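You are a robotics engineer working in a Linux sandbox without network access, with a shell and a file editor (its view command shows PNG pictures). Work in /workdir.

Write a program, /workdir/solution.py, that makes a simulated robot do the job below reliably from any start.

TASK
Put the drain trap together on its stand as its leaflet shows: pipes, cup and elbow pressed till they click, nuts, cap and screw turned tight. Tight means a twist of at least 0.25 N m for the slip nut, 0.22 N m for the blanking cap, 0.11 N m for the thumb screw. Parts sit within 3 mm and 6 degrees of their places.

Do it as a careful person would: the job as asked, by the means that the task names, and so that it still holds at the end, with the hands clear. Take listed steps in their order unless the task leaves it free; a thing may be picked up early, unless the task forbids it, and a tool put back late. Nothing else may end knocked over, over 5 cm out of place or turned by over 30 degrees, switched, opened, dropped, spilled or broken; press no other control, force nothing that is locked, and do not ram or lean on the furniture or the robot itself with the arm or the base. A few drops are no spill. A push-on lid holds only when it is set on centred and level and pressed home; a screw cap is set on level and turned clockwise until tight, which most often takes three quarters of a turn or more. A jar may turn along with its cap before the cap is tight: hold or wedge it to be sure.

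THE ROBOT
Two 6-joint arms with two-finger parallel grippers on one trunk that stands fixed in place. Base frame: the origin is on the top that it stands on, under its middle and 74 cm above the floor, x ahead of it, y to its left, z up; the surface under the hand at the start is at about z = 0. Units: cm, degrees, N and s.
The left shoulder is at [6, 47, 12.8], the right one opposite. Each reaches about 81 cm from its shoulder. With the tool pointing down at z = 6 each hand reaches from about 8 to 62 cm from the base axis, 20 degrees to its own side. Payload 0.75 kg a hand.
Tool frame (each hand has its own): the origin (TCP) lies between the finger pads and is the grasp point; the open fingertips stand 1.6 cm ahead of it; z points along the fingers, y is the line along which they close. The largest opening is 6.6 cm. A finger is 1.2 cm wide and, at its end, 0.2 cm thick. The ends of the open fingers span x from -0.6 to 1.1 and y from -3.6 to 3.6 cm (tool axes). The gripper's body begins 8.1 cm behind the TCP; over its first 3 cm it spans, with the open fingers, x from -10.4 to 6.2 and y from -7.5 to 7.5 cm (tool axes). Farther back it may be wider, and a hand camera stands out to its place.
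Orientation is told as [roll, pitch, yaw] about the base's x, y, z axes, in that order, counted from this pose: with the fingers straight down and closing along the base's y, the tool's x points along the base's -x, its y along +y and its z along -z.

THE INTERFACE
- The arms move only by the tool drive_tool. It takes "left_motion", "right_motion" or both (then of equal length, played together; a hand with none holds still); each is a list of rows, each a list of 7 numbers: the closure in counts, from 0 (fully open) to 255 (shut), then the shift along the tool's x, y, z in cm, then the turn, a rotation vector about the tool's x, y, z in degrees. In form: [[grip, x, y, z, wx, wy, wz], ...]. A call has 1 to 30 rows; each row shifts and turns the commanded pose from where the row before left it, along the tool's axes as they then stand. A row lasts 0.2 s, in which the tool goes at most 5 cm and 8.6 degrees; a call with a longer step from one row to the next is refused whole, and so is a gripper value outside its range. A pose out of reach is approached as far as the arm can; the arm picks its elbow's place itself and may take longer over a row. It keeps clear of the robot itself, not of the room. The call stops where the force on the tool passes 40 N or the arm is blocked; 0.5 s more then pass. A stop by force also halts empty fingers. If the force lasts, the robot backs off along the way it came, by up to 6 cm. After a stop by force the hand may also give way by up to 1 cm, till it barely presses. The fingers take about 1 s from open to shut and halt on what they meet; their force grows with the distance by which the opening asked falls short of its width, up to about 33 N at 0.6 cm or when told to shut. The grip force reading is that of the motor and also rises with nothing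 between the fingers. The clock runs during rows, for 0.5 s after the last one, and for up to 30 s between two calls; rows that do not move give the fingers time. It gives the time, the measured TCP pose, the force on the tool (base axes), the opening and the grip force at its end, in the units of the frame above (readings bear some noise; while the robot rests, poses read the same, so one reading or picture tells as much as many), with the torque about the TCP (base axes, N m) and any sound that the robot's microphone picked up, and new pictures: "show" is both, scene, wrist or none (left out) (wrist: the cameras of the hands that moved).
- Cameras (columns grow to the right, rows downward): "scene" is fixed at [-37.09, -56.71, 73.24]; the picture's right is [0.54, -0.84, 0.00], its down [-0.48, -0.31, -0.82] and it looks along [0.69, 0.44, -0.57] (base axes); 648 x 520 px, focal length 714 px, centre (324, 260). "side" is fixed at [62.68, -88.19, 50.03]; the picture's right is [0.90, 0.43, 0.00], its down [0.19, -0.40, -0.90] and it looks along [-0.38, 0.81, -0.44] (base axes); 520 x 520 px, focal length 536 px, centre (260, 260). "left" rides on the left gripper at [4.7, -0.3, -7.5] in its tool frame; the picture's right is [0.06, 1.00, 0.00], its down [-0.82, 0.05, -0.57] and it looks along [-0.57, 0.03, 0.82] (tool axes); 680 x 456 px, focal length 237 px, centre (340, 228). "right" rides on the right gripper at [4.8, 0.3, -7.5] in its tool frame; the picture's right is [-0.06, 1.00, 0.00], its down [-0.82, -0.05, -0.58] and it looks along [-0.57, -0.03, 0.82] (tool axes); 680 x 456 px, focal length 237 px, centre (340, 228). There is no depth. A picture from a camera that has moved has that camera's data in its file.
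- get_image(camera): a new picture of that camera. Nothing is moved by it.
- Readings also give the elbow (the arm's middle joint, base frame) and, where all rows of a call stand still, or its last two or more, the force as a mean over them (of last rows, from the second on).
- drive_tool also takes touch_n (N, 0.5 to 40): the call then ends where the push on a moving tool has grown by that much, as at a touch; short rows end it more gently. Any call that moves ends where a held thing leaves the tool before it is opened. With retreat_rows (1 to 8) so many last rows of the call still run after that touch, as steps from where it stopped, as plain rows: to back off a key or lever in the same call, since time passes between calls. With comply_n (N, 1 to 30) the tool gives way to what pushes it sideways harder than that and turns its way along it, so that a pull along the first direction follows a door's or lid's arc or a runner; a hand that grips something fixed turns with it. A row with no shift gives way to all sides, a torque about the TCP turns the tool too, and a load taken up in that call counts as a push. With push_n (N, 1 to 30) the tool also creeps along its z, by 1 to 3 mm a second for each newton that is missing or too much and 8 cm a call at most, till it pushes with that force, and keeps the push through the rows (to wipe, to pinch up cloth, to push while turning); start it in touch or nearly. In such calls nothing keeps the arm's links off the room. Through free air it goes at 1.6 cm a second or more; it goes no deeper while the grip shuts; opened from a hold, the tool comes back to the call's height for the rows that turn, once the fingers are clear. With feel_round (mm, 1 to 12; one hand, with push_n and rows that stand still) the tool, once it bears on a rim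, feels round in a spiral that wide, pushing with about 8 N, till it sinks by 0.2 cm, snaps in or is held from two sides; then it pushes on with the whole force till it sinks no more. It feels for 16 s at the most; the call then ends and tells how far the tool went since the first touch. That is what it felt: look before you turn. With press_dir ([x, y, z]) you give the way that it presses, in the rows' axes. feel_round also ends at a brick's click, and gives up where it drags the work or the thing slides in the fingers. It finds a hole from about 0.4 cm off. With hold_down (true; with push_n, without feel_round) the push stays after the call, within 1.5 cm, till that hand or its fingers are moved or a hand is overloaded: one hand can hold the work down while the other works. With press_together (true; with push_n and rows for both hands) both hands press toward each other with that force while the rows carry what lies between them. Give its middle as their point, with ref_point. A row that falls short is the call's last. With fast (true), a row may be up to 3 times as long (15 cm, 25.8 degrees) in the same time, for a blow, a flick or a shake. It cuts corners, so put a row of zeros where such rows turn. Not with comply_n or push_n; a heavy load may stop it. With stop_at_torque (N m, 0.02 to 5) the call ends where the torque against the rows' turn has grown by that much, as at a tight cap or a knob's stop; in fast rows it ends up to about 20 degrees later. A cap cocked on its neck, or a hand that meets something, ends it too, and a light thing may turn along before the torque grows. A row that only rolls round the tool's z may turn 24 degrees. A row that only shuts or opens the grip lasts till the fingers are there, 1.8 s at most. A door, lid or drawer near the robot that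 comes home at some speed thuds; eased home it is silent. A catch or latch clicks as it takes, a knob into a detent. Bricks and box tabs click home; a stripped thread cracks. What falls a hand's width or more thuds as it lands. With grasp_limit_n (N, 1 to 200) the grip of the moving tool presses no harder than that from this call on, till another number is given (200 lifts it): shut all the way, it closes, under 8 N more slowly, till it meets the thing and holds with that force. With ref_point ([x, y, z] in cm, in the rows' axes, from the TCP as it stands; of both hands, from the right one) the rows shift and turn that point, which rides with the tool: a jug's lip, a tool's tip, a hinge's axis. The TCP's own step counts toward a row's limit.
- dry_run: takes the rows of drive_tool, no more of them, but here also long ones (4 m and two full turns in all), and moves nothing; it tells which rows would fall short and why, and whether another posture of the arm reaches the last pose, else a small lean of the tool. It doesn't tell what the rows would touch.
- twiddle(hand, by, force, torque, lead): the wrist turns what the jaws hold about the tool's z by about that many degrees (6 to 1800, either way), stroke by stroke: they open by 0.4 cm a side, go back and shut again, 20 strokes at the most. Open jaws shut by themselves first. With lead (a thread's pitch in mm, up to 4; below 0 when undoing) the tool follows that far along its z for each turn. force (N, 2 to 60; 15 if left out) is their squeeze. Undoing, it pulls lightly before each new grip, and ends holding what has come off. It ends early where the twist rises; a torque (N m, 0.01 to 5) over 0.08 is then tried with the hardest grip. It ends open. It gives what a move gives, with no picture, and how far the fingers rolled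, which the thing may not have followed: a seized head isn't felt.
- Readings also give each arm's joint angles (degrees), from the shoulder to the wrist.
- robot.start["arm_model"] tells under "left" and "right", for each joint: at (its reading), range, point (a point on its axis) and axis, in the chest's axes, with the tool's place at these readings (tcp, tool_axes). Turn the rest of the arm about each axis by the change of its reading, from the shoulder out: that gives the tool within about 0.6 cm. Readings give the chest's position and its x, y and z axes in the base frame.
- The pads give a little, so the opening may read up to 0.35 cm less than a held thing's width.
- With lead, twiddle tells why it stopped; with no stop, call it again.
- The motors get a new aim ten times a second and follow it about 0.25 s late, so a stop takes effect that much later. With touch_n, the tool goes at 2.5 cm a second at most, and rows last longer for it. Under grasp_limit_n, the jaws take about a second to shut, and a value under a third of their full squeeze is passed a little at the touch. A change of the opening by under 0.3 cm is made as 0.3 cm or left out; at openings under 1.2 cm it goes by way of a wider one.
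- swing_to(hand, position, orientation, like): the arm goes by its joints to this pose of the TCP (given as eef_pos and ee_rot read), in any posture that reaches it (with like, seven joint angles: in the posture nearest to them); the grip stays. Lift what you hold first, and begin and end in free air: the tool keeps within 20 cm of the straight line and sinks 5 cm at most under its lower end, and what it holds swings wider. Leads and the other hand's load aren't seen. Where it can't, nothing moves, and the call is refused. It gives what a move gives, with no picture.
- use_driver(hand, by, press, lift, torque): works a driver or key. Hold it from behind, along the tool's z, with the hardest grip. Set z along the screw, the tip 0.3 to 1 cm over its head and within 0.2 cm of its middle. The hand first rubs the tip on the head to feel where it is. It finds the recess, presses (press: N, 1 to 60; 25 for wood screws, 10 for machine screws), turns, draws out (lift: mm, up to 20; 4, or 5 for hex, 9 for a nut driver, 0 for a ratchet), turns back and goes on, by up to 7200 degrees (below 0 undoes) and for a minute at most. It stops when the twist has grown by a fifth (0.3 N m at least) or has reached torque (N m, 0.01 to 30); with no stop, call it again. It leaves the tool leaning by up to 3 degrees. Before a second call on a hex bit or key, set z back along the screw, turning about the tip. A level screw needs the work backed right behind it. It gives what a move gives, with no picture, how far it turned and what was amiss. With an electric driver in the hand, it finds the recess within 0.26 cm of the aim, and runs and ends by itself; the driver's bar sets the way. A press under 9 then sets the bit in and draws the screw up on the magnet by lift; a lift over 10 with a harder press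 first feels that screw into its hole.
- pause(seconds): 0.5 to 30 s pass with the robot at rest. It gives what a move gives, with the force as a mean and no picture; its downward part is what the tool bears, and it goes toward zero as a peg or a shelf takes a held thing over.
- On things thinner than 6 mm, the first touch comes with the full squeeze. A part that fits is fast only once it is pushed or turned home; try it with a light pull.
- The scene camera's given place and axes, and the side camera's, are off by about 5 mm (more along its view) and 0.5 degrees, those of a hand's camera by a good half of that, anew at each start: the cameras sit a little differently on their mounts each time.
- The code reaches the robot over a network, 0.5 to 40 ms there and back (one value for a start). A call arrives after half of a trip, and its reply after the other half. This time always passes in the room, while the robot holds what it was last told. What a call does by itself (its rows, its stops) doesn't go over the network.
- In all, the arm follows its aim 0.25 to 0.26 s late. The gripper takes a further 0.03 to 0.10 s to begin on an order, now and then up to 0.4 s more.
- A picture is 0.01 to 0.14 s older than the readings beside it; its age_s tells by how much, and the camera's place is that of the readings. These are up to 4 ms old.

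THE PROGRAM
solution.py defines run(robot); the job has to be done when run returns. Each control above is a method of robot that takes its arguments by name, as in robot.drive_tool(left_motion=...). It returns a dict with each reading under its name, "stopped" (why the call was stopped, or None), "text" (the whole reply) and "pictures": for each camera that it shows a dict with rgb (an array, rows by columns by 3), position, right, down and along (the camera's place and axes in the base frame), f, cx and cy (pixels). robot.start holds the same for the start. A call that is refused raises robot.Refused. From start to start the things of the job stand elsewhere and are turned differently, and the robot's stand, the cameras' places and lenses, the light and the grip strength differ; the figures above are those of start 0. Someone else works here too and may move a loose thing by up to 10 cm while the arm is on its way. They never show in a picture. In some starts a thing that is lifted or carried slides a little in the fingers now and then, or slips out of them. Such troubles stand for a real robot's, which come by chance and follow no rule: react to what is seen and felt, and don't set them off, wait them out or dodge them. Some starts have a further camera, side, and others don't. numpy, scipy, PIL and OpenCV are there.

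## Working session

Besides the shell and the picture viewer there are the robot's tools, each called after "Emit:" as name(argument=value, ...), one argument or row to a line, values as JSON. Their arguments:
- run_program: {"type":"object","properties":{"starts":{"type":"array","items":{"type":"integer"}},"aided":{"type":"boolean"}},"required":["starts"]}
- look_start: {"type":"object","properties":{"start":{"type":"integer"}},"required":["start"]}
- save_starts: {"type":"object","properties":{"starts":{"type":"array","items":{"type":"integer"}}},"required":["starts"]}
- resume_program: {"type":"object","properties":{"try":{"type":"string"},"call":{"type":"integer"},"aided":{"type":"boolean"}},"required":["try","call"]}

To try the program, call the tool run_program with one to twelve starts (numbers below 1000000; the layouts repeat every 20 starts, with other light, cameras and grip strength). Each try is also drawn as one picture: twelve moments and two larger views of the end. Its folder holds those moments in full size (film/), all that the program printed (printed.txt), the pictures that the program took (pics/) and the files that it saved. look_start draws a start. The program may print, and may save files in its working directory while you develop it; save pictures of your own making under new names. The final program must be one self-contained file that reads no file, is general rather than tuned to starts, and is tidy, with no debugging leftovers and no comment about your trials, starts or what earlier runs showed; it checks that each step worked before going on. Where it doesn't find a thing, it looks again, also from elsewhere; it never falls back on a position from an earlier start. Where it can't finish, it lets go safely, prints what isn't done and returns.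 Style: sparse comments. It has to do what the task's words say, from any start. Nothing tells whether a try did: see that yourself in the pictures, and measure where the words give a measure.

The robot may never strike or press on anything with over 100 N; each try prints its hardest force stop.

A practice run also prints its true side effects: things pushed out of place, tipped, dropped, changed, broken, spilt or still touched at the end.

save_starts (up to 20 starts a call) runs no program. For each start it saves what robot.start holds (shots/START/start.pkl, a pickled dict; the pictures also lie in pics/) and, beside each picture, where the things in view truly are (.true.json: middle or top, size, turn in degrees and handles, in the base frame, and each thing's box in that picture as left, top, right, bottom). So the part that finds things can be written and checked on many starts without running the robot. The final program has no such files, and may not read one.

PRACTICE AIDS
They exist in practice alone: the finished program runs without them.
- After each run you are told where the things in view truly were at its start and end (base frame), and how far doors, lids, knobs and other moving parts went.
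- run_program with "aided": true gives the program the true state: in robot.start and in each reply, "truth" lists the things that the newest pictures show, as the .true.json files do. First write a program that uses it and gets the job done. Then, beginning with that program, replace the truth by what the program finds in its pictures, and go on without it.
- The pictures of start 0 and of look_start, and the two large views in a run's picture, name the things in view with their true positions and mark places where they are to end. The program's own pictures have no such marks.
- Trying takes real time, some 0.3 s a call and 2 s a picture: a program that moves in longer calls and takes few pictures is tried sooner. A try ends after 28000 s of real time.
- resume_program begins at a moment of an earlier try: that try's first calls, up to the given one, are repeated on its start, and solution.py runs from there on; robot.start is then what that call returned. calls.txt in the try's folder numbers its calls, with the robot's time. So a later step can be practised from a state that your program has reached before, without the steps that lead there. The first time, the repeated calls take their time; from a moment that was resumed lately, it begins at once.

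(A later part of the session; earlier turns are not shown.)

```bash
cd /workdir; cat src/k_handle.py src/h_cell.py src/f_parts.py; cat dev/harness.py dev/mock2.py dev/x10.py dev/x11.py
```

```text
# ---------------------------------------------------------------- taking, passing and carrying parts

class Handler(Finder):
    def watch(self, arm, part, doubt):
        """Looks for a part that is not in this hand, near where it should be."""
        view = self.prepare(self.look(arm))
        blockers = SCREENS + STAND + self.part_solids([part]) + hand_solids(self.other(arm).tool, self.other(arm).gap)
        fit = search([view], edges_for(part.shapes, blockers), part.T, doubt, 1200, 3)
        fit.view = view
        note("watch", arm.name, part.name, view, fit, untwist(fit.T @ inv(part.T), part.T[:3, 3]))
        return fit

    def confirm(self, part, fit):
        """Makes sure that a loose part still lies as it did."""
        view, scene = fit.view, LANDMARKS + SCREENS + ROOM + self.part_solids([part])
        merit = evidence(part, fit, view, scene)
        rival = locate(part, [view], guesses(part, view, fit.T[:2, 3])[:8], scene)
        note("confirm", merit, rival.merit if rival else 0)
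        if rival and rival.merit > max(1.25 * merit + 3, 5) and not alike(part, rival.T, fit.T, 3):
            part.T = rival.T
        elif fit.score < (0.4 if merit < 1 else 0.2):
            part.T = None
        elif not alike(part, fit.T, part.T, 5):
            part.T = fit.T
        else:
            return
        raise Trouble("the %s does not lie as it did" % part.name)

    def grab(self, arm, part, G, width, opening):
        """Comes to the part along the fingers, watching it, and closes on it."""
        passed, arm.opening, arm.grip = self.other(arm).held is part, opening, counts(opening)
        ready = arm.leaned(part.T @ G @ pose((0, 0, -5.5)))
        self.travel(arm, ready)
        arm.settle(ready, 0.3, tries=2)
        first = spread(0.4, 5) if passed else spread((0.2, 0.2, 0.35), 2) if part.placed else spread((0.5, 0.5, 0.2), 5)
        for back, doubt in ((2.4, first), (0, spread(0.15, 2))):
            fit = self.watch(arm, part, doubt)
            if not passed and not part.placed:
                self.confirm(part, fit)
            if fit.score > 0.2:
                part.T = pose(fit.T[:3, 3]) if part.placed else fit.T
            elif back:
                raise Trouble("the %s is not to be seen" % part.name)
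            arm.glide(arm.leaned(part.T @ G @ pose((0, 0, -back))), 1.0, rest=1)
            if back:
                arm.settle(arm.leaned(part.T @ G @ pose((0, 0, -back))), 0.3, tries=2)
        off = apart(arm.tool, part.T @ G)[0]
        if off < 0.8:
            off = arm.settle(arm.leaned(part.T @ G), 0.13, tries=3)
        if off > 0.5:
            raise Trouble("the hand is held off the " + part.name)
        tip = apply(part.T @ G, 1.56 * EZ)
        sink = part.sink or 0.2 * (part.kind == "ring" and not passed and tip[2] - ground(tip) < 0.25)
        if sink:
            arm.glide(shifted(part.T @ G, -sink * EZ), 0.3, rest=2, touching=True)
            arm.relax()
        T = inv(arm.tool) @ part.T
        reply = arm.fingers(0, part.squeeze)
        note("grab", off, arm.gap, width, reply)
        if abs(arm.gap - width + 0.1) > min(0.6, 0.5 * width):
            raise Trouble("the fingers missed the " + part.name)
        T[:3, :3] = align(T[:3, 2], T[:3, 2] * [1, 0, 1]) @ T[:3, :3] if abs(G[2, 1]) < 0.01 else T[:3, :3]
        T[1, 3] = inv(G)[1, 3]
        arm.hold(part, T)

    def check_hold(self, arm, trusting=False):
        """Measures how the part lies in the fingers, or with trusting only looks for a plain slide. Gives the picture."""
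        part, view = arm.held, self.look(arm)
        T, R, scene = arm.tool @ part.in_hand, arm.tool[:3, :3], SCREENS + STAND + self.part_solids()
        edges_of, ring = edges_for(part.shapes, scene), part.kind == "ring"
        fit = search([view], edges_of, T, spread((0.2, 0.06, 0.2), (0.4, 1, 0.4) if ring else (1.5, 4, 1.5), R) * (0.04 if trusting else 1), 800, 3)
        slid = search([view], edges_of, T, spread((0.3, 0.1, 0.3), (3, 8, 3), R) if ring else spread((0.6, 0.1, 0.6), (4, 14, 4), R), 3000, 4)
        note("hold", arm.name, part.name, view, fit, untwist(inv(arm.tool) @ fit.T @ inv(part.in_hand), part.in_hand[:3, 3]), "wide", slid.score)
        if slid.score > fit.score + (0.13 if trusting else 0.08) and slid.count > 0.7 * fit.count:
            fit = slid
            note("slid", untwist(inv(arm.tool) @ fit.T @ inv(part.in_hand), part.in_hand[:3, 3]))
        elif trusting and fit.score > 0.25:
            return view
        if fit.score < 0.35 and not ring:
            starts = [twist(np.r_[-back * R[:, 2], turn * DEG * R[:, 1]], apply(arm.tool, 0.9 * EZ)) @ T for turn in range(-40, 41, 20) for back in (0, 1.2)]
            fits = [fit] + [search([view], edges_of, start, spread((0.4, 0.1, 0.4), (3, 8, 3), R), 800, 2) for start in starts]
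            merits = [evidence(part, other, view, scene) + 2 * (other is fit) for other in fits]
            fit = fits[int(np.argmax(merits))]
            note("swung", np.array(merits), fit, untwist(inv(arm.tool) @ fit.T @ inv(part.in_hand), part.in_hand[:3, 3]))
        if fit.score > 0.25:
            part.in_hand = inv(arm.tool) @ fit.T
        return view

    def pick(self, grips, arms):
        part = grips.part
        part.T, self.landmarks, self.host = upright_spin(part, part.T), LANDMARKS, None
        arm, G, width, opening = grips.pick(arms, part.tried)
        part.tried.append((arm, part.T @ G))
        self.park(self.other(arm))
        arm.loosen()
        self.grab(arm, part, G, width, opening)
        arm.glide(arm.within_reach(shifted(arm.tool, 4.5 * EZ)), 1.0, rest=1)
        self.check_hold(arm)
        part.tried.pop()
        return arm

    def hand_over(self, grips, giver):
        part, taker = grips.part, self.other(giver)
        T, G, width = grips.exchange(giver)
        self.travel(giver, T)
        self.check_hold(giver)
        part.T = giver.tool @ part.in_hand
        self.grab(taker, part, G, width, min(width + SPREAD_OPEN, OPEN))
        giver.held = None
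        self.let_go(giver, part, 1.2, 7)
        self.check_hold(taker)
        self.park(giver)
        return taker

    def let_go(self, arm, part, wider, back):
        """Opens the fingers and draws them back, at least till they are clear of the part."""
        arm.held, arm.opening = None, min(arm.gap + wider, OPEN)
        arm.fingers(arm.opening)
        tips = (apply(inv(arm.tool) @ part.T, part.skin) if part.T is not None else np.zeros((1, 3)))[:, 2].min()
        arm.glide(arm.leaned(arm.tool @ pose((0, 0, -min(max(back, 3.3 - tips), 9)))), 1.0, rest=1)

    def lay_down(self, grips, arm, taker=None):
        """Sets the held part down on a free spot, which the taker is to reach."""
        part, self.landmarks, self.host = arm.held, LANDMARKS, None
        self.park(self.other(arm))
        for _ in range(3):
            (T, rest), before = grips.free_spot(arm, taker), part.in_hand
            self.travel(arm, arm.leaned(shifted(T, 3 * EZ)))
            self.check_hold(arm)
            if alike(part, before, part.in_hand, 2):
                break
        arm.glide(T, 0.5, rest=2)
        part.T = rest
        self.let_go(arm, part, 1.2, 5.5)
        part.T = self.watch(arm, part, spread((0.4, 0.4, 0.1), 4)).T

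    def fetch(self, grips):
        """Takes the part up, into a hand that can bring it to its seat. Gives that arm and the part's pose there."""
        part = grips.part
        arm = next((arm for arm in self.arms if arm.held is part), None) or self.pick(grips, self.arms)
        for count in range(6):
            held, other = inv(part.in_hand), self.other(arm)
            cost = grips.seat_costs(arm, held[None], np.array([arm.gap + 0.1]))[0]
            passing = np.inf if part.sink else (grips.meeting(held, arm.gap + 0.15).min(1) + grips.outlook[other]).min()
            relay = grips.relay if (arm.tool @ part.in_hand)[2, 2] > 0.5 or np.isinf(passing) else np.inf
            note("options", cost.min(), passing, relay)
            if cost.min() < min(passing, relay) + 0.3 + 0.5 * count ** 2:
                return arm, part.seat @ grips.spun[np.argmin(cost)]
            if passing < relay:
                arm = self.hand_over(grips, arm)
            else:
                self.lay_down(grips, arm, grips.fitter)
                arm = self.pick(grips, [grips.fitter])
        raise Trouble("no grip brings the %s to its place" % part.name)

    def withdraw(self, arm):
        """After a mishap: takes the hand clear of what it is near."""
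        arm.relax()
        if arm.held and arm.held.placed:
            arm.held = None
        if not arm.held:
            arm.fingers(max(arm.opening, arm.gap))
        for way in ((arm.held.lift + 1) * EZ,) if arm.held else (-4 * arm.tool[:3, 2], 3 * EZ):
            near = self.free(arm, arm.joints[None], self.obstacles(arm) + (UNSEEN if any(part.T is None for part in self.parts) else []))[0] < 1.2
            goal = arm.leaned(shifted(arm.tool, way))
            if near and arm.room(arm.inverse(goal)) > -3 * DEG:
                arm.glide(goal, 0.8, rest=1)


# ---------------------------------------------------------------- both arms in the room

LINK = [Lathe([(0, -4), (r, -3), (r, n + 3), (0, n + 4)]) for r, n in ((3.8, 30.6), (3.6, 30.0))]


class Cell:
    """The arms, the parts and what is known of their places."""

    def __init__(self, robot):
        self.robot, self.parts = robot, make_parts()
        self.ears, self.landmarks, self.host = Ears(), LANDMARKS, None
        self.arms = [Arm(robot, hand, self.ears) for hand in HANDS]
        self.rng = np.random.default_rng(1)
        self.fixed = LANDMARKS + SCREENS + ROOM

    def other(self, arm):
        return self.arms[arm is self.arms[0]]

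    def find_stand(self):
        pegged = [solid for name, T in PEGGED for solid in next(part for part in self.parts if part.name == name).solids(T)]
        pictures = self.robot.start["pictures"]
        for attempt in range(4):
            views = [View(pictures[name]) for name in (("scene",), ("scene", "side"), HANDS, ("scene",))[attempt] if name in pictures]
            wide = 1 + attempt // 2
            fit = max((search(views, lambda view, T: view.edges(place_all(LANDMARKS + pegged, T), (), 6.0),
                              pose((31 + x, y, 0), turns(2, yaw * DEG)), spread((2.5, 2.5, 0.4), (0.4, 0.4, 2)), 2500, 1)
                       for x in range(-9 * wide, 9 * wide + 1, 6) for y in range(-12 * wide, 12 * wide + 1, 6)
                       for yaw in ((0,) if attempt < 3 else (-12, -6, 6, 12))), key=lambda fit: fit.score)
            if fit.score > 0.45:
                break
            pictures = {name: self.robot.get_image(camera=name)["pictures"][name] for name in pictures}
        else:
            raise Trouble("the trap's stand is not in view")
        yaw = math.atan2(fit.T[1, 0], fit.T[0, 0])
        base = inv(pose(fit.T[:3, 3] * [1, 1, 0], turns(2, yaw)))
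        feet = [rod(arm.shoulder * [1, 1, 0], arm.shoulder * [1, 1, 0.2], 11) for arm in self.arms]
        self.fixed = self.fixed + place([rod((0, 0, 0), (0, 0, 12), 7), rod((0, 0, 6), (-22, 0, 60), 4)] + feet, base)
        for arm in self.arms:
            arm.state[0], arm.state[6:9] = -yaw, apply(base, arm.shoulder)
            arm.learn_mount(pictures[arm.name])
            self.look(arm, pictures[arm.name])

    def arm_solids(self, arm, joints=None):
        joints = arm.joints if joints is None else joints
        _, elbow, wrist, _ = chain(arm.state[6:9], joints)
        tool = arm.forward(joints)
        links = [(link, pose(a, align(EZ, b - a))) for link, a, b in zip(LINK, (arm.state[6:9], elbow), (elbow, wrist))]
        return links + hand_solids(tool, arm.gap) + (arm.held.solids(tool @ arm.held.in_hand) if arm.held else [])

    def part_solids(self, but=()):
        held = [arm.held for arm in self.arms]
        return [solid for part in self.parts if part.T is not None and part not in but and part not in held for solid in part.solids()]

    def obstacles(self, arm=None, but=()):
        return self.fixed + self.part_solids(but) + (self.arm_solids(self.other(arm)) if arm else [])

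    def free(self, arm, joints, solids, gap=None, loaded=True):
        """The clearance of the arm, and of what it holds, for each set of joint angles."""
        centres, radii = hand_balls(max(arm.gap, OPEN * (1 - arm.grip / 255)) if gap is None else gap)
        if arm.held and loaded:
            skin = apply(arm.held.in_hand, arm.held.skin)
            centres, radii = np.vstack([centres, skin]), np.r_[radii, np.full(len(skin), 0.1)]
        T, elbow, wrist, _ = chain(arm.state[6:9], joints)
        s = np.linspace(0.17, 1, 6)[:, None]
        links = np.concatenate([wrist[:, None] + s * (elbow - wrist)[:, None], elbow[:, None] + s[:3] * (arm.state[6:9] - elbow)[:, None]], 1)
        return clearance(solids, np.concatenate([spread_over(T @ arm.tip(), centres), links], 1), np.r_[radii, np.full(9, 5.0)])

    def look(self, arm, picture=None):
        known = [part for part in self.parts if part.done or (part.placed and part is self.host)]
        others = self.arm_solids(self.other(arm))
        scene = self.landmarks + [solid for part in known for solid in part.solids()], SCREENS + self.part_solids(known) + others
        view = arm.look(*scene, picture)
        if 0 < view.sure < 0.35:
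            before = arm.state, arm.doubt
            arm.loosen(5)
            again = arm.look(*scene, view.picture)
            if again.sure > max(view.sure + 0.12, 0.42):
                note("relocked", view.sure, again.sure, arm.state[6:9] - before[0][6:9])
                view = again
            else:
                arm.state, arm.doubt = before
        view.arm, view.hidden_by, view.wood = arm, others, arm.wood
        return view

    def route(self, arm, goal, solids, margin=1.5):
        """Joint angles to go by, so that the arm gets to the goal clear of everything."""
        start = arm.joints
        ends = [(arm.forward(j), min(margin, float(self.free(arm, j[None], solids)[0]) - 0.15)) for j in (start, goal)]

        def passable(a, b):
            joints = np.linspace(a, b, int(np.abs((b - a) * [55, 55, 50, 25, 25, 12]).sum() / 2.0) + 3)
            T = arm.forward(joints)
            need = margin
            for end, least in ends:
                way = np.linalg.norm(T[:, :3, 3] - end[:3, 3], axis=1) + 5 * np.linalg.norm(T[:, :3, :3] - end[:3, :3], axis=(1, 2))
                need = np.minimum(need, least + 0.2 * np.maximum(way - 1, 0))
            return all((self.free(arm, joints[k], solids) >= need[k]).all() for k in (slice(2, None, 5), slice(None)) if len(joints[k]))

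        if passable(start, goal):
            return [goal]
        before, after = [(start, [])], [(goal, [goal])]
        for k in range(70):
            for tree, rival in ((before, after), (after, before)):
                if k < 5:
                    node, way = tree[0] if k < 2 else tree[-1]
< truncated lines 277-403 >
...self.sink = np.r_[-7, 7, np.arange(-165, 181, 15)] * DEG, 32 * DEG, 0.0
        self.T = self.in_hand = self.host = self.top = self.rim = None
        self.placed = self.clicked = self.done = self.slender = False
        self.leeway, self.tried = 0.6, []

    def finished(self):
        return self.done if self.kind in ("push", "thread") else self.placed

    def solids(self, T=None):
        return place(self.shapes, self.T if T is None else T)


def ring(inner, outer, thick):
    return [(inner, 0, 0.3), (outer, 0, 0.5), (outer, thick), (inner, thick)]


def pipe(length):
    return [(1.12, 0), (1.47, 0, 0.5), (1.6, 0.15, 0.5), (1.6, length - 1.2), (1.34, length - 1.2, 0.5), (1.34, length), (1.12, length)]


def make_seal(mouth, length):
    """A seal is too soft to be held across; it is pinched by its wall."""
    seal = Part("pipe seal", "blue", "ring", ring(1.66, 2.05, 0.6), [], mouth, length - 1.2, length - 1.85)
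    seal.holds = [(pose((0, y, 0.25)), 0.38, 1.56) for y in (-1.85, 1.85)]
    seal.tilts, seal.sink = np.array([-21, -14, -7, 0, 7, 14, 21]) * DEG, 0.45
    return seal


def make_gasket():
    gasket = Part("waste gasket", "black", "ring", ring(2.06, 2.87, 0.4), [], INLET + 9 * EZ, 1.5, 0.1, squeeze=12)
    gasket.holds = [(pose((0, y, 0.35)), 0.8, 1.56) for y in (-2.45, 2.45)]
    gasket.tilts, gasket.sink = np.arange(-12, 13, 6) * DEG, 0.55
    return gasket


def make_elbow():
    outline = [(0, 1.2), (1.4, 1.2, 0), (1.4, 0), (1.76, 0), (1.76, 2.05, 0.4), (1.76, 3.9, 0.5), (1.05, 4.6, 0.7), (0, 4.6)]
    elbow = Part("outlet elbow", "grey", "push", outline, [(3.0, 3.52, 0.6)], OUTLET + 3 * EZ, 2.2)
    spout = pose((0, 0, 2.9 - elbow.half), align(EZ, EX))
    elbow.shapes.append(Lathe([(0, 1, 0), (1.5, 1, 0), (1.5, 3.22), (1.25, 3.22), (1.25, 1.9, 0), (0, 1.9)], spout))
    elbow.skin = np.vstack([shape.skin(0.9) for shape in elbow.shapes])
    spots = [(elbow.holds[0][0], 3.52, 0.6, 180), (pose((0, 0, 0.7 - elbow.half)), 3.52, 0.6, 30), (spout @ pose((0, 0, 2.7)), 3.0, 0.6, 30),
             (pose((0, 0, 0.45 - elbow.half)), 3.52, 0.95, 30), (spout @ pose((0, 0, 2.9)), 3.0, 0.95, 30)]
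    elbow.holds = [(F @ pose(R=turns(2, a * DEG)), width, depth) for F, width, depth, step in spots for a in range(0, 360, step)]
    elbow.seat[:3, :3], elbow.spins = turns(2, -math.pi / 2), np.zeros(1)
    return elbow


def make_parts():
    nut = [(2.23, 0), (2.6, 0), (2.6, 1.97), (1.64, 1.97), (1.64, 1.7, 0.3), (2.23, 1.7, 0)]
    cap = [(0, 1.4), (1.42, 1.4, 0), (1.42, 0), (1.78, 0), (1.78, 1.75, 0.7), (1.65, 1.88, 0.5), (0, 1.88)]
    cup = [(0.34, 1.3, 0), (1.38, 1.3, 0), (1.38, 0), (1.79, 0), (1.79, 2.17, 0.3), (2.69, 2.17), (2.69, 4.0), (1.97, 4.0, 0.3), (2.0, 4.24, 0.5),
           (1.83, 4.24), (1.83, 2.7, 0.5), (0.34, 2.7)]
    flange = [(0.41, 0, 0.3), (1.655, 0), (1.655, 1.3, 0.3), (2.825, 1.3, 0.5), (2.825, 1.6), (1.505, 1.6), (1.505, 0.35, 0.3), (0.41, 0.35)]
    dome = [(0, 3.3), (1.14, 3.3, 0), (1.14, 0), (1.45, 0, 0.4), (1.45, 1.38), (1.45, 3.15, 0.4), (1.45, 3.58), (1.26, 3.8), (0, 3.8)]
    screw = [(0, 0), (0.28, 0), (0.28, 1.08, 0.3), (0.6, 1.08), (0.6, 2.5, 0.3), (0.85, 2.5), (0.85, 4.1), (0, 4.1)]
    stacks = ((INLET, 8.2), (OUTLET, 6.2))
    parts = [Part("branch washer", "red", "ring", ring(0.73, 1.27, 0.4), [(0.2, 2.54, 1.1), (0.2, 2.54, 1.42)], BRANCH, 1.5, squeeze=5),
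             Part("long pipe", "white", "push", pipe(8.2), [(z, 3.2, 0.6) for z in (6.0, 4.6, 3.0, 1.4)] + [(z, 3.2, 1.15) for z in (5.6, 1.6)], INLET - 2 * EZ, 3.0),
             Part("short pipe", "grey", "push", pipe(6.2), [(z, 3.2, 0.6) for z in (4.0, 2.7, 1.2)] + [(z, 3.2, 1.15) for z in (3.9, 1.2)], OUTLET - 2 * EZ, 3.0),
             Part("blanking cap", "black", "thread", cap, [(1.05, 3.5, 0.8), (1.3, 3.5, 1.1)], BRANCH - EZ, 2.6, 0.95, 0.22),
             *[make_seal(mouth, length) for mouth, length in stacks],
             *[Part("slip nut", "white", "thread", nut, [(1.1, 5.1, 0.8), (1.3, 5.1, 1.1)], mouth - 1.1 * EZ, length + 0.1, length - 4.5, 0.25) for mouth, length in stacks],
             Part("waste cup", "white", "push", cup, [(3.1, 5.34, 0.7), (1.0, 3.6, 0.7)], INLET + 5 * EZ, 2.2),
             make_elbow(),
             make_gasket(),
             Part("waste flange", "metal", "lay", flange, [(1.45, 5.7, 1.1), (0.5, 3.36, 0.9)], INLET + 8.1 * EZ, 2.5, 0.4),
             Part("thumb screw", "brass", "thread", screw, [(3.4, 1.74, 0.9), (3.4, 1.74, 1.2), (1.8, 1.2, 1.25)], INLET + 7.35 * EZ, 2.1, 0.6, 0.11),
             Part("strainer dome", "metal", "lay", dome, [(2.8, 2.9, 0.7), (1.2, 2.9, 0.7), (2.6, 2.9, 1.15)], INLET + 8.4 * EZ, 4.0, 0.2)]
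    for k, host in ((4, 1), (5, 2), (6, 1), (7, 2), (8, 1), (9, 2), (10, 8), (11, 8), (12, 11), (13, 11)):
        parts[k].host = parts[host]
    for k, top in ((1, 7.0), (2, 5.0), (8, 2.7), (9, 4.6), (11, 0.35), (12, 4.1), (13, 3.8)):
        parts[k].top = (top, 3.7, True) if k < 3 else (top, 0.5, False)
    for k, rim in ((1, 2.0), (2, 2.0), (8, 1.2), (9, 1.2), (10, None), (11, 1.15), (12, 1.05), (13, 1.3)):
        parts[k].rim, parts[k].lean = rim, (7 if k == 12 else 17) * DEG
    parts[1].slender = parts[2].slender = parts[12].slender = True
    parts[6].leeway = parts[7].leeway = 0.9
    for part in parts:
        grid = np.random.default_rng(0).uniform(-part.size, part.size, (20000, 3))
        part.balance = grid[clearance(part.solids(np.eye(4)), grid[:, None]) < 0].mean(0) * ((1, 0, 1) if len(part.spins) == 1 else EZ)
    return parts


# ================= development harness
import pickle,json,glob,time,traceback
np.set_printoptions(precision=2,suppress=True,linewidth=200)
CAP=[2300]
class Timeout(Exception): pass
class Spy:
    def __init__(s,robot,n=0):
        s.r,s.n,s.start,s.Refused,s.t,s.truth=robot,n,robot.start,robot.Refused,0,None
    def __getattr__(s,name):
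        def call(**k):
            s.n+=1
            if s.t>CAP[0]: raise Timeout()
            try: r=getattr(s.r,name)(**k)
            except s.Refused as e: LOG.write('   #%d %s REFUSED %s\n'%(s.n,name,str(e)[:300]));raise
            s.t=r.get('t',s.t)
            if r.get('truth'): s.truth=r['truth']
            o={a:b for a,b in k.items() if 'motion' not in a and a not in('hand','seconds','stop_at_torque','press_dir','show','grasp_limit_n','position','orientation','like')}
            extra=[l for l in r.get('text','').split('\n') if not l.startswith(('left_','right_','t:','chest')) and 'joints allow a turn' not in l and not l.startswith('stops so far')]
            if name!='get_image' and (extra or o): LOG.write('   #%d t%.0f %s %s: %s\n'%(s.n,s.t,name,o or '',' | '.join(extra).replace('; the commanded pose is now the measured one','')[:500]));LOG.flush()
            return r
        return call
LOG=open('log.txt','w');VIEWS=open('views.pkl','wb');JOB=[None]
def note(*words):
    out=[];rec={}
    if isinstance(words[-1],Part):
        tell(JOB[0],words[-1],' '.join('%.0f'%w if isinstance(w,float) else str(w) for w in words[:-1]))
        if words[0]=='step': LOG.write('== step done %s at t %.0f cpu %.0f\n'%(words[-1].name,JOB[0].robot.t,time.process_time()))
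        return
    for w in words:
        if isinstance(w,View): rec['view']=w;out.append('sure %.2f'%getattr(w,'sure',0))
        elif isinstance(w,Fit): rec['fit']=w;out.append('score %.2f n%d'%(w.score,w.count))
        elif isinstance(w,dict) and 'text' in w: out.append('F %s %s'%(w['left_finger_force'],w['right_finger_force']))
        elif isinstance(w,np.ndarray) and w.shape==(6,) and words[0]!='snug': out.append('%s %s'%(w[:3].round(2),(w[3:]/DEG).round(1)))
        elif isinstance(w,(float,np.floating)): out.append('%.2f'%w)
        else: out.append(str(w))
    job=JOB[0];LOG.write('#%d '%job.robot.n+' '.join(out)+'\n');LOG.flush()
    if 'view' in rec:
        v=rec['view'];pickle.dump(dict(n=job.robot.n,words=[w for w in words if isinstance(w,str)],png=cv2.imencode('.jpg',v.rgb,[1,95,cv2.IMWRITE_JPEG_SAMPLING_FACTOR,cv2.IMWRITE_JPEG_SAMPLING_FACTOR_444])[1],arm=v.arm.name,wood=v.arm.wood,T=v.T,free=np.packbits(v.free),f=v.f,c=v.c,sure=getattr(v,'sure',0),
            fit=rec['fit'].T if 'fit' in rec else None,score=rec['fit'].score if 'fit' in rec else 0,tools={a.name:(a.tool,a.gap) for a in job.arms},parts=[(p.T,p.done,p.placed,p.in_hand) for p in job.parts]),VIEWS);VIEWS.flush()
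def checkpoint(job,tag):
    keep=lambda d:{k:v for k,v in d.items() if k not in('robot','held','sounds')}
    st={k:v for k,v in job.robot.start.items() if k!='truth'}
    if not os.path.exists('start.pkl'): pickle.dump(st,open('start.pkl','wb'))
    pickle.dump(dict(n=job.robot.n,arms=[keep(a.__dict__) for a in job.arms],held=[job.parts.index(a.held) if a.held else None for a in job.arms],
        parts=[{k:v for k,v in p.__dict__.items() if k in STATE} for p in job.parts],base=job.fixed[-1][1]@inv(job.fixed[-1][0].at)),open('ck_%s.pkl'%tag,'wb'))
    LOG.write('== checkpoint %s at call %d, t %.0f, cpu %.0f\n'%(tag,job.robot.n,job.robot.t,time.process_time()));LOG.flush()
STATE=('T','in_hand','done','placed','clicked')
def begin(robot,make,resume=None):
    spy=Spy(robot)
    if resume:
        run_,tag=resume;ck=pickle.load(open('/workdir/runs/%s/ck_%s.pkl'%(run_,tag),'rb'));spy.start=pickle.load(open('/workdir/runs/%s/start.pkl'%run_,'rb'))
    job=JOB[0]=make(spy)
    if resume:
        spy.n=ck['n']
        for a,d,h in zip(job.arms,ck['arms'],ck['held']): a.__dict__.update({'adrift':True,**d});a.held=None if h is None else job.parts[h]
        for p,d in zip(job.parts,ck['parts']): p.__dict__.update({k:v for k,v in d.items() if k!='seat' or d['done']})
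        feet=[rod(a.shoulder*[1,1,0],a.shoulder*[1,1,.2],11) for a in job.arms]
        job.fixed=job.fixed+place([rod((0,0,0),(0,0,12),7),rod((0,0,6),(-22,0,60),4)]+feet,ck['base'])
    return job
def truth_of(s):
    out=[]
    for f in glob.glob(f'/workdir/shots/{s%20}/pics/*.true.json'):
        j=json.load(open(f))
        for t in (j if isinstance(j,list) else j['things']):
            if not any(o['name']==t['name'] and o['centre']==t['centre'] for o in out): out.append(t)
    by={t['name']:np.array(t['centre']) for t in out}
    c=(by['waste gasket']-[-3.5,20,0] if 'waste gasket' in by else by['trap stand'])*[1,1,0]
    return [dict(t,centre=np.array(t['centre'])-c) for t in out],c
START=int(os.getcwd().split('start')[-1].split('_')[0]) if 'start' in os.getcwd() else int(os.environ.get('START',7))
def tell(job,part,tag=''):
    c=truth_of(START)[1]
    held=next((a for a in job.arms if a.held is part),None)
    if tag.startswith('!') and job.robot.truth and held: job.robot.get_image(camera=held.name)
    T=held.tool@part.in_hand if held else part.T
    ts=[dict(t,centre=t['centre']-c) for t in job.robot.truth or [] if t['name']==part.name]
    if tag.startswith('found') and not any(p.placed for p in job.parts): ts=ts or [t for t in truth_of(START)[0] if t['name']==part.name]+ts
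    if tag.startswith('found'): ts=[t for t in truth_of(START)[0] if t['name']==part.name]
    if T is None: return note('TRUE',tag,part.name,'unknown',*[t['centre'] for t in ts],'')
    if not ts: return note('TRUE',tag,part.name,'believed',T[:3,3],'')
    t=min(ts,key=lambda t:norm(t['centre']-T[:3,3]))
    note('TRUE',tag,part.name,t['centre'],'tilt',t['tilt'],'yaw',t['yaw'],'believed',T[:3,3],'tilt %.0f'%(angle(T[:3,2],EZ)/DEG))
MOVES=open('moves.pkl','wb');_follow=Arm.follow
def _logged(self,path,rest=0,**o):
    e=dict(arm=self.name,n=self.robot.n,q0=self.q.copy(),aim0=self.aim.copy(),slack=self.slack.copy(),path=np.asarray(path)-self.state[:6],rest=rest,o=o,adrift=self.adrift,t0=self.robot.t)
    r=_follow(self,path,rest,**o);e.update(q1=self.q.copy(),aim1=self.aim.copy(),t1=self.robot.t,stopped=r['stopped'],force=self.force,torque=r[self.name+'_torque']);pickle.dump(e,MOVES);MOVES.flush();return r
Arm.follow=_logged
def guarded(f):
    def run(robot):
        try: f(robot)
        except Timeout: print('TIMEOUT; open:',[p.name for p in JOB[0].parts if not p.finished()])
        except Exception: t=traceback.format_exc();LOG.write(t[-900:]);LOG.flush();print(t.strip().split('\n')[-1])
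    return run
"""crash test of the whole job: blind kinematic robot, fits always agree. mock2.py START [fail rate]"""
import sys,os,runpy,pickle,numpy as np
from mock import Mock
s=int(sys.argv[1]);rate=float(sys.argv[2]) if len(sys.argv)>2 else 0;os.environ['START']=str(s);os.makedirs('/tmp/mock%d'%s,exist_ok=True);os.chdir('/tmp/mock%d'%s)
g={};exec(compile(open('/workdir/solution.py').read(),'/workdir/solution.py','exec'),g);rng=np.random.default_rng(s)
g['FRICTION']*=1e-3;g['SAG']*=0
class M(Mock):
    def drive_tool(m,**k):
        r=Mock.drive_tool(m,**k);job=g['JOB'][0]
        for a in job.arms:
            if a.name+'_motion' in k:
                if a.grip==255: m.gap[a.name]=r[a.name+'_finger_gap']=W[0]-.1
                if 'push_n' in k and rng.random()<.5: r['text']='heard: snap'+' pop'*(rng.random()<rate)
                if 'stop_at_torque' in k and rng.random()<.5: r['stopped']='torque'
                if a.held and rng.random()<rate*.05: r['text']='the held thing left the tool'
            r[a.name+'_torque']=[0,0,.5]
        return r
W=[0];grab=g['Handler'].grab
def gr(self,arm,part,G,width,o): W[0]=width;grab(self,arm,part,G,width,o)
g['Handler'].grab=gr
fit=lambda views,e,T,C,*a,**k:(e(views[0],T),g['Fit'](T,C,.6 if rng.random()>rate*.1 else .1,100))[1]
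real=g['search'];find=g['Cell'].find_stand
def fs(self): find(self);g['search']=g['refine']=fit;g['evidence']=lambda *a:10;g['guesses']=lambda p,v,xy:[p.T]
g['Cell'].find_stand=fs
def survey(self):
    for a in self.arms: a.wood=(1,0,0)
    for p,T in zip(self.parts,pickle.load(open(f'/tmp/poses{s}.pkl','rb'))):
        if not p.placed: p.T=T
g['Finder'].survey=survey
st=g['Fitter'].stroke
def stroke(self,arm,part,sweep):
    t=st(self,arm,part,sweep)
    if t: part.in_hand=g['inv'](arm.tool)@part.seat
    return t
g['Fitter'].stroke=stroke
sy=g['Fitter'].spy
def spy(self,part,view,T):
    f=sy(self,part,view,g['pose'](part.seat[:3,3]+[.2*(rng.random()<.5)*(part.name=='waste gasket'),0,0],T[:3,:3]));return f
g['Fitter'].spy=spy
m=M(s);g['run'](m);print('calls',m.n)

@guarded
def run(robot):
    job=begin(robot,Job,None)
    try:
        job.find_stand();job.work()
    except Trouble as t: print('STOPPED',t);note('STOPPED',str(t))
    job.stand_clear();note('END t',job.robot.t)
    if job.robot.truth: job.robot.get_image(camera='scene');[tell(job,p,'END') for p in job.parts]

_steps=Job.steps
Job.steps=lambda self:[(s,p) for s,p in _steps(self) if self.parts.index(p) in(1,8,10,11,12,13)]
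CAP[0]=1150

@guarded
def run(robot):
    job=begin(robot,Job,None)
    try:
        job.find_stand();job.work()
    except Trouble as t: print('STOPPED',t);note('STOPPED',str(t))
    job.stand_clear();note('END t',job.robot.t)
    if job.robot.truth: job.robot.get_image(camera='scene');[tell(job,p,'END') for p in job.parts]
```

```bash
cd /workdir; sed -n 100,176p src/h_cell.py; sed -n 1,62p src/f_parts.py; cat dev/mock.py
```

```text
        if passable(start, goal):
            return [goal]
        before, after = [(start, [])], [(goal, [goal])]
        for k in range(70):
            for tree, rival in ((before, after), (after, before)):
                if k < 5:
                    node, way = tree[0] if k < 2 else tree[-1]
                    via = arm.inverse(arm.within_reach(shifted(arm.forward(tree[0][0]), (4, 9, 15, 22, 30)[k] * EZ)))
                else:
                    node, way = tree[self.rng.integers(len(tree))]
                    via = node + self.rng.uniform(0, 0.7, 6) * (rival[-1][0] - node) + self.rng.normal(size=6) * [0.15, 0.15, 0.2, 0.3, 0.3, 0.4]
                if arm.room(via) < 0 or via[4] < 0.2 or not passable(node, via):
                    continue
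                way = way + [via] if tree is before else [via] + way
                tree.append((via, way))
                for far, rest in sorted(rival, key=lambda entry: norm(entry[0] - via))[:6]:
                    if passable(via, far):
                        path = [start] + (way + rest if tree is before else rest + way)
                        for i in range(len(path) - 2, 0, -1):
                            if passable(path[i - 1], path[i + 1]):
                                del path[i]
                        return path[1:]
        raise Trouble("no free way for the %s arm" % arm.name)

    def travel(self, arm, T, but=(), more=()):
        arm.fix_aim()
        goal, arm.slack = arm.inverse(T), 0.5 * arm.slack
        if arm.room(goal) < -3 * DEG:
            raise Trouble("out of reach")
        path, was = [], arm.joints
        for via in self.route(arm, goal, self.obstacles(arm, but) + list(more)):
            poses = arm.forward(np.linspace(was, via, 9))
            way, turn = np.sum([apart(A, B) for A, B in zip(poses, poses[1:])], 0)
            path += list(was + eased(int(max(way / 2.8, turn / (5.5 * DEG))) + 2)[:, None] * (via - was))
            was = via
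        reply = arm.follow(path, rest=1)
        if reply["stopped"]:
            raise Trouble("the %s arm was stopped on its way: %s" % (arm.name, reply["stopped"]))

    def sight(self, point, distance, ahead=(12, 42), unlike=(), more=(), arms=None):
        """A picture of a point from about that distance, by the empty hand that gets the best view of it."""
        count, best = 900, (np.inf,)
        solids, screens = self.obstacles() + list(more), LANDMARKS + SCREENS + self.part_solids([p for p in self.parts if not p.done])
        for arm in arms or [arm for arm in self.arms if not arm.held]:
            a, b, tilt, forward = (self.rng.uniform(*span, count) * DEG for span in ((-180, 180), (-180, 180), (0, 40), ahead))
            tools = np.tile(np.eye(4), (count, 1, 1))
            tools[:, :3, :3] = R = turns(2, a) @ turns(1, tilt) @ turns(2, b) @ DOWN
            rays = R[:, :, 2] * np.cos(forward)[:, None] - R[:, :, 0] * np.sin(forward)[:, None]
            far = distance * (1 + self.rng.uniform(0, 1, count) ** 2)
            tools[:, :3, 3] = point - far[:, None] * rays - R @ arm.mount[:3, 3]
            joints = arm.inverse(tools)
            room = np.minimum(arm.room(joints), joints[:, 4] - 0.3)
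            cost = (3 * np.log(far / distance) + 3 * (np.arccos(-rays[:, 2]) - 0.5) ** 2 + np.exp(-np.maximum(room, 0) / (8 * DEG))
                    + 0.35 * np.linalg.norm((joints - arm.joints) * [2, 2, 2, 1, 1, 0.6], axis=1))
            for view in unlike:
                cost += np.exp((rays @ unit(point - view.eye) - 1) / 0.1)
            cost[(room < 2 * DEG) | (tools[:, 2, 3] < 6)] = np.inf
            spots = point + np.array([(0, 0, 0), (2, 2, 0), (2, -2, 0), (-2, 2, 0), (-2, -2, 0)]) * distance / 15
            for k in np.argsort(cost):
                if cost[k] < best[0] and self.free(arm, joints[k:k + 1], solids, OPEN)[0] > 1.7:
                    eye = point - far[k] * rays[k]
                    value = cost[k] + 0.7 * (cast(screens, eye, spots - eye) < 0.8).sum()
                    if value < best[0]:
                        best = value, arm, tools[k]
        if len(best) == 1:
            raise Trouble("no hand gets a view")
        _, arm, T = best
        self.park(self.other(arm), more)
        arm.grip = 0
        self.travel(arm, T, more=more)
        return self.look(arm)

    def park(self, arm, more=()):
        T = pose(arm.state[6:9] + [25, -arm.side * 9, 13], turns(2, -arm.side * 0.5) @ DOWN)
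        if apart(arm.tool, T)[0] > 3:
            self.travel(arm, T, more=more)


# ---------------------------------------------------------------- the stand and the parts

BOARD_TOP = 0.9
INLET, OUTLET, BRANCH = np.array([0, 1.07, 10.95]), np.array([0, -7.46, 10.95]), np.array([0, 8.59, 9.48])
BOARD = Box((-8, -34, 0), (18, 34, BOARD_TOP), 1, 0.3)
PLATE = Box((-5, -12, BOARD_TOP), (5, 12, 1.88), 1, 0.5)
SOCKET = [(0, -3.6, 0), (2.08, -3.6, 0), (2.08, -2.0, 0), (2.17, -2.0, 0.3), (2.17, -0.14), (2.06, 0, 0.4), (1.8, 0, 0.4),
          (1.64, -0.15), (1.64, -2.0, 0.4), (0, -2.0)]
SPOUT = [(0, -2.8, 0), (1.28, -2.8, 0), (1.28, -1.3, 0), (1.37, -1.25, 0), (1.37, -0.3, 0.3), (1.26, 0), (0.66, 0, 0.5),
         (0.66, 0.12, 0), (0.55, 0.23, 0.5), (0, 0.23)]
BEND = [(0, (INLET[1] + OUTLET[1]) / 2 + 4.265 * math.cos(a), 8.3 - 4.265 * math.sin(a)) for a in np.linspace(0, math.pi, 5)]
PIPEWORK = ([rod(a, b, 2.0) for a, b in zip(BEND, BEND[1:])] + [rod((0, 1, 5.6), (0, 9.4, 5.0), 1.2), rod((0, 8.6, 5), (0, 8.6, 7), 1.2),
            Box((-1.2, 7.2, 1.9), (1.2, 9.2, 4.2)), Box((-2.3, -4.6, 1.9), (2.3, -1.8, 3.6))])
MOUTHS = [Lathe(SOCKET, pose(INLET)), Lathe(SOCKET, pose(OUTLET)), Lathe(SPOUT, pose(BRANCH))]
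HOLDER = Lathe([(0, 0.9, 0), (0.98, 0.9, 0.3), (0.98, 2.2, 0.5), (0, 2.2)], pose((13.55, 0.05, 0)))
PEGS = [shape for y, r, bar in ((28, 1.45, 2.2), (-28, 1.45, 2.2), (20, 1.72, 3.0), (-20, 0.5, 1.45))
        for shape in (rod((-3.5, y, 0.9), (-3.5, y, 2.1), r), Box((-4.1, y - bar, 0.9), (-2.9, y + bar, 1.8)))]
LEAFLETS = Box((0, -64, -3), (12, 64, 29.8), at=pose((25.1, 0, 0), turns(1, math.atan(0.5))))
BASKET = Box((-10.2, -71, 0), (21.4, -44, 8.5))
TABLE, WALL = Box((-60, -120, -9), (60, 120, 0)), Box((-60, 64, 0), (60, 90, 120))
MOUTH_SOLIDS = place(MOUTHS, np.eye(4))
STAND = place([PLATE], np.eye(4)) + MOUTH_SOLIDS
LANDMARKS = place([BOARD, HOLDER], np.eye(4)) + STAND
SCREENS = place(PIPEWORK, np.eye(4))
ROOM = place(PEGS + [TABLE, WALL, LEAFLETS, BASKET, Box((-5, -66, 8), (16, -49, 12))], np.eye(4))


PEGGED = [(name, pose((-3.5, y, z))) for name, y, z in (("branch washer", -20, 2.0), ("pipe seal", 28, 2.1), ("pipe seal", -28, 2.1), ("waste gasket", 20, 2.0))]
UNSEEN = place([Box((-9, -46, 0), (27, 46, 6.5)), Box((-4, -12, 0), (4, 12, 13))], np.eye(4))


def ground(P):
    """The height of what bears a loose part, under points P."""
    x, y = P[..., 0], P[..., 1]
    z = np.where((np.abs(x - 5) < 13) & (np.abs(y) < 34), BOARD_TOP, 0)
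    return np.maximum(np.where((np.abs(x) < 5) & (np.abs(y) < 12), 1.88, z), (x - 25.1) * 2)


class Part:
    """A part of the trap, with its frame at its middle and z up as it is fitted. Heights given here count from its foot.

    A hold is (height, width, depth of that spot in the fingers). The part is brought to its seat from the height
    lift above it, would catch on a rim at the height rim, and is let go at the height start."""

    def __init__(self, name, colour, kind, outline, holds, seat, lift, start=0.0, torque=0.0, squeeze=200):
        self.name, self.colour, self.kind, self.lift, self.start = name, colour, kind, lift, start
        self.torque, self.squeeze = torque, squeeze
        self.half = max(p[1] for p in outline) / 2
        self.radius = max(p[0] for p in outline)
        self.size = math.hypot(self.radius, self.half)
        self.shapes = [Lathe(outline, pose((0, 0, -self.half)))]
        self.skin = self.shapes[0].skin(0.9)
        self.seat = pose(np.add(seat, (0, 0, self.half)))
        self.spins = np.arange(24) * 15 * DEG
        self.holds = [(pose((0, 0, height - self.half)), width, depth) for height, width, depth in holds]
        self.tilts, self.lean, self.sink = np.r_[-7, 7, np.arange(-165, 181, 15)] * DEG, 32 * DEG, 0.0
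        self.T = self.in_hand = self.host = self.top = self.rim = None
        self.placed = self.clicked = self.done = self.slender = False
        self.leeway, self.tried = 0.6, []

"""Kinematic stand-in that only checks that a program does not crash."""
import sys,runpy,pickle,numpy as np,os
from scipy.spatial.transform import Rotation as Rot
D=np.diag([-1.,1,-1])
class Refused(Exception): pass
class Mock:
    Refused=Refused
    def __init__(s,n):
        s.start=pickle.load(open(f'/workdir/shots/{n}/start.pkl','rb'));s.T={};s.M={};s.gap={}
        for h in('left','right'):
            T=np.eye(4);T[:3,:3]=Rot.from_euler('xyz',s.start[h+'_ee_rot'],degrees=True).as_matrix()@D;T[:3,3]=s.start[h+'_eef_pos'];s.T[h]=T
            p=s.start['pictures'][h];C=np.eye(4);C[:3,:3]=np.column_stack([p[k] for k in('right','down','along')]);C[:3,3]=p['position'];s.M[h]=np.linalg.inv(T)@C;s.gap[h]=6.6
        s.n=0
    def reply(s):
        r=dict(stopped=None,text='',t=0);s.n+=1
        for h,T in s.T.items():
            r.update({h+'_joint angles':[0]*7,h+'_eef_pos':T[:3,3].tolist(),h+'_ee_rot':Rot.from_matrix(T[:3,:3]@D).as_euler('xyz',degrees=True).tolist(),h+'_finger_gap':s.gap[h],h+'_wrist_force':[0,0,0],h+'_torque':[0,0,0],h+'_finger_force':0})
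        return r
    def drive_tool(s,**k):
        for h in s.T:
            rows=k.get(h+'_motion')
            if rows is None: continue
            assert 1<=len(rows)<=30
            for r in rows:
                assert len(r)==7 and 0<=r[0]<=255 and np.linalg.norm(r[1:4])<=5 and np.linalg.norm(r[4:])<=(8.6 if any(r[1:6]) else 24),r
                S=np.eye(4);S[:3,3]=r[1:4];S[:3,:3]=Rot.from_rotvec(r[4:],degrees=True).as_matrix();s.T[h]=s.T[h]@S;s.gap[h]=6.6*(1-r[0]/255)
        return s.reply()
    def swing_to(s,hand,position,orientation,like=None):
        s.T[hand]=np.eye(4);s.T[hand][:3,:3]=Rot.from_euler('xyz',orientation,degrees=True).as_matrix()@D;s.T[hand][:3,3]=position;return s.reply()
    def twiddle(s,**k): return s.reply()
    def pause(s,**k): return s.reply()
    def get_image(s,camera):
        p=dict(s.start['pictures'][camera])
        if camera in s.T:
            C=s.T[camera]@s.M[camera];p.update(position=C[:3,3],right=C[:3,0],down=C[:3,1],along=C[:3,2],rgb=np.zeros_like(p['rgb']))
        return dict(pictures={camera:p})
if __name__=='__main__':
    os.makedirs('/tmp/mock',exist_ok=True);os.chdir('/tmp/mock');m=Mock(int(sys.argv[1]));runpy.run_path('/workdir/solution.py')['run'](m);print('calls',m.n)
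```

```bash
cd /workdir; sed -n 150,276p src/i_find.py; cat src/e_kin.py | tail -25
```

```text
    if part.name == "strainer dome":
        area += slots(T, view)
    return area * (2.5 if part.colour in VIVID else 1) + (fit.score - chance) * fit.count * 3 * max(depth, 6) / view.f


def guesses(part, view, xy):
    """Rough poses of a part near xy that suit a picture, the best first."""
    grid = np.stack(np.meshgrid(*[np.arange(-6, 7) * 0.28] * 2), -1).reshape(-1, 2) + xy
    ranked, maps = [], view.maps()
    for R in postures(part):
        places = np.c_[grid, resting(part, R, grid)]
        T = pose(places[len(places) // 2], R)
        X, tangent, w = view.edges(part.solids(T), (), 5.0)
        if len(X):
            uv, n, G = view.lines(X, tangent, T[:3, 3])
            way = np.rint(np.arctan2(n[:, 1], n[:, 0]) * 8 / math.pi).astype(int) % 8
            ij = ((uv[:, :, None] + G[:, :, :3] @ (places - T[:3, 3]).T) / 2 + 0.5).astype(int)
            value = w @ (maps[way[:, None], np.clip(ij[:, 1], 0, maps.shape[1] - 1), np.clip(ij[:, 0], 0, maps.shape[2] - 1)] - 0.15)
            ranked.append((value.max(), pose(places[np.argmax(value)], R)))
    ranked.sort(key=lambda entry: -entry[0])
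    ranked = ranked[:30] + [entry for entry in ranked[30:] if entry[1][2, 2] > 0.999]
    return [T for _, T in sorted(ranked, key=lambda entry: -entry[0] * (1 - 0.1 * oddness(part, entry[1])))]


def alike(part, A, B, times=1):
    turn = apart(A, B)[1] if len(part.spins) == 1 else angle(A[:3, 2], B[:3, 2])
    return apart(A, B)[0] < 0.25 * times and turn < 5 * DEG * times


def locate(part, views, starts, scene):
    """The pose, among those near the given ones, that the pictures bear out best; the first picture is the nearest."""
    edges_of, fits = edges_for(part.shapes, [solid for solid in scene if solid[0] not in (BOARD, TABLE, LEAFLETS)]), []
    for T in starts:
        fit = refine(views[:1], edges_of, T, spread((0.3, 0.3, 0.15), 5 if abs(T[2, 2]) < 0.999 else (1, 1, 5)), reach=4)
        if not any(alike(part, fit.T, other.T) for other in fits):
            fit.merit = evidence(part, fit, views[0], scene) - oddness(part, fit.T)
            fits.append(fit)
    fits = sorted(fits, key=lambda fit: -fit.merit)[:4]
    for fit in fits:
        if fit.merit > max(fits[0].merit - 10, 0):
            for view in views[1:]:
                fit.merit += 0.6 * evidence(part, refine([view], edges_of, fit.T, spread(0.35, 2), reach=5), view, scene)
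    return max(fits, key=lambda fit: fit.merit, default=None)


def assign(parts, table, depth=4):
    """Total merit and the fit for each part (or None), such that no two of them fill the same room."""
    merit = np.array([[fit.merit if fit else 0.0 for fit in row] + [2.0] * len(parts) for row in table])
    chosen = [(i, j) for i, j in zip(*linear_sum_assignment(-merit)) if j < len(table[i]) and table[i][j]]
    for (i, j), (k, n) in itertools.combinations(chosen, 2):
        A, B = table[i][j].T, table[k][n].T
        if apart(A, B)[0] < 1.2 or (parts[i].shapes[0].distance(apply(inv(table[i][j].T @ parts[i].shapes[0].at) @ B, parts[k].skin)) < 0).mean() > 0.15:
            options = []
            for a, b in sorted(((i, j), (k, n)), key=lambda cell: merit[cell])[:1 + (depth > 0)]:
                fewer = [[None if fit is table[a][b] else fit for fit in row] for row in table]
                options.append(assign(parts, fewer, depth - 1))
            return max(options, key=lambda option: option[0])
    fits = dict(chosen)
    return sum(merit[cell] - 2 for cell in chosen), [table[i][fits[i]] if i in fits else None for i in range(len(parts))]


class Finder(Cell):
    def prepare(self, view):
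        """Readies a picture for the search for parts, by blanking the edges that the furniture explains."""
        view.wood = view.arm.wood
        X = view.edges(place([BOARD, PLATE, LEAFLETS], np.eye(4)), SCREENS, 1.0)[0]
        view.ignored = np.rint(view.project(X)[0])
        view.lighten()
        return view

    def scenery(self):
        return LANDMARKS + SCREENS + ROOM + [solid for part in self.parts if part.placed for solid in part.solids()]

    def sweep(self, places):
        """Pictures of the places from well above, and the colour of the board in them."""
        views = []
        for x, y in places:
            try:
                views.append(self.sight(np.array([x, y, 1.5]), 22, (36, 48), more=UNSEEN, arms=[self.arms[int(y < 0)]]))
                views[-1].lighten()
            except Trouble:
                continue
        board = np.stack(np.meshgrid(np.arange(6, 17), np.arange(-32, 33), [BOARD_TOP + 0.05]), -1).reshape(-1, 3)
        for arm in self.arms:
            own = [view for view in views if view.arm is arm]
            if arm.wood is None and own:
                colours = [view.look_up(view.rgb, view.project(board[shows(view, board, SCREENS + LANDMARKS)])[0]) for view in own]
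                arm.wood = np.median(tints(np.concatenate(colours)), 1)
        return [self.prepare(view) for view in views]

    def survey(self):
        """Finds all the parts that are not yet on the trap."""
        loose = [part for part in self.parts if not part.placed and all(arm.held is not part for arm in self.arms)]
        kinds, scene, views, columns, examined = {part.name: part for part in loose}, self.scenery(), [], [], []
        for part in loose:
            part.T = None
        self.landmarks, self.host = LANDMARKS, None
        for places in SURVEYS:
            views += self.sweep([(x, y * arm.side) for arm in self.arms for x, y in places])
            for name, T in PEGGED:
                near = best_views(views, T[:3, 3], scene)[:2]
                if name in kinds and near:
                    columns.append({name: locate(kinds[name], near, [T], [solid for solid in scene if solid[0] not in PEGS])})
                    columns[-1][name].merit += oddness(kinds[name], columns[-1][name].T)
                    if columns[-1][name].merit > 8:
                        examined.append((family(kinds[name]), T[:3, 3], kinds[name].radius + 0.6))
                    note("pegged", name, columns[-1][name].merit)
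            found = [(colour, P) for colour in {family(part) for part in loose if part.T is None} for _, P in spots(views, colour, scene)]
            for colour, P in sorted(found, key=lambda spot: spot[1][1]):
                if any(colour == other and norm((P - Q)[:2]) < radius for other, Q, radius in examined):
                    continue
                examined.append((colour, P, 1.2))
                try:
                    views.append(self.prepare(self.sight(P, 14, more=UNSEEN)))
                except Trouble:
                    pass
                near = best_views(views, P, scene)[:3]
                if near:
                    columns.append({name: locate(part, near, guesses(part, near[0], P[:2])[:8], scene) for name, part in kinds.items() if family(part) == colour})
                    for view in views:
                        view.lighten()
                    note("spot", P, near[0], {name: round(fit.merit, 1) for name, fit in columns[-1].items() if fit and fit.merit > 3})
            for part, fit in zip(loose, assign(loose, [[column.get(part.name) for column in columns] for part in loose])[1]):
                part.T = fit.T if fit else None
                note("found", part.name, fit.merit if fit else 0, part)
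            if all(part.T is not None for part in loose):
                break

def levers(shoulder, q, ahead):
    """The torque on each joint of a unit force that lifts a point of the tool's axis."""
    T, elbow, wrist, axes = chain(shoulder, q)
    pivots = np.stack(np.broadcast_arrays(shoulder, shoulder, elbow, wrist, wrist, wrist), -2)
    return np.cross(axes, (T[..., :3, 3] + ahead * T[..., :3, 2])[..., None, :] - pivots)[..., 2]


def jacobian(shoulder, q):
    T, elbow, wrist, axes = chain(shoulder, q)
    levers = T[:3, 3] - np.array([shoulder, shoulder, elbow, wrist, wrist, wrist])
    return np.c_[np.cross(axes, levers), axes].T


def solve(shoulder, T, flip=False):
    """Joint angles for tool poses T (..., 4, 4); beyond reach the elbow comes out under its limit."""
    w = T[..., :3, 3] - WRIST * T[..., :3, 2] - shoulder
    r, upper, lean = np.hypot(w[..., 0], w[..., 1]), norm(UPPER), math.atan2(UPPER[0], UPPER[2])
    bend = np.arccos(np.clip((r * r + w[..., 2] ** 2 - upper ** 2 - FORE ** 2) / (2 * upper * FORE), -1, 1))
    q0 = np.arctan2(w[..., 1], w[..., 0])
    q1 = np.arctan2(r, w[..., 2]) - np.arctan2(FORE * np.sin(bend), upper + FORE * np.cos(bend)) - lean
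    R = np.swapaxes(turns(2, q0) @ turns(1, q1 + bend + lean), -1, -2) @ T[..., :3, :3]
    s = -1 if flip else 1
    return np.stack([q0, q1, bend + lean, np.arctan2(s * R[..., 1, 2], s * R[..., 0, 2]),
                     s * np.arccos(np.clip(R[..., 2, 2], -1, 1)), np.arctan2(s * R[..., 2, 1], -s * R[..., 2, 0])], -1)
```

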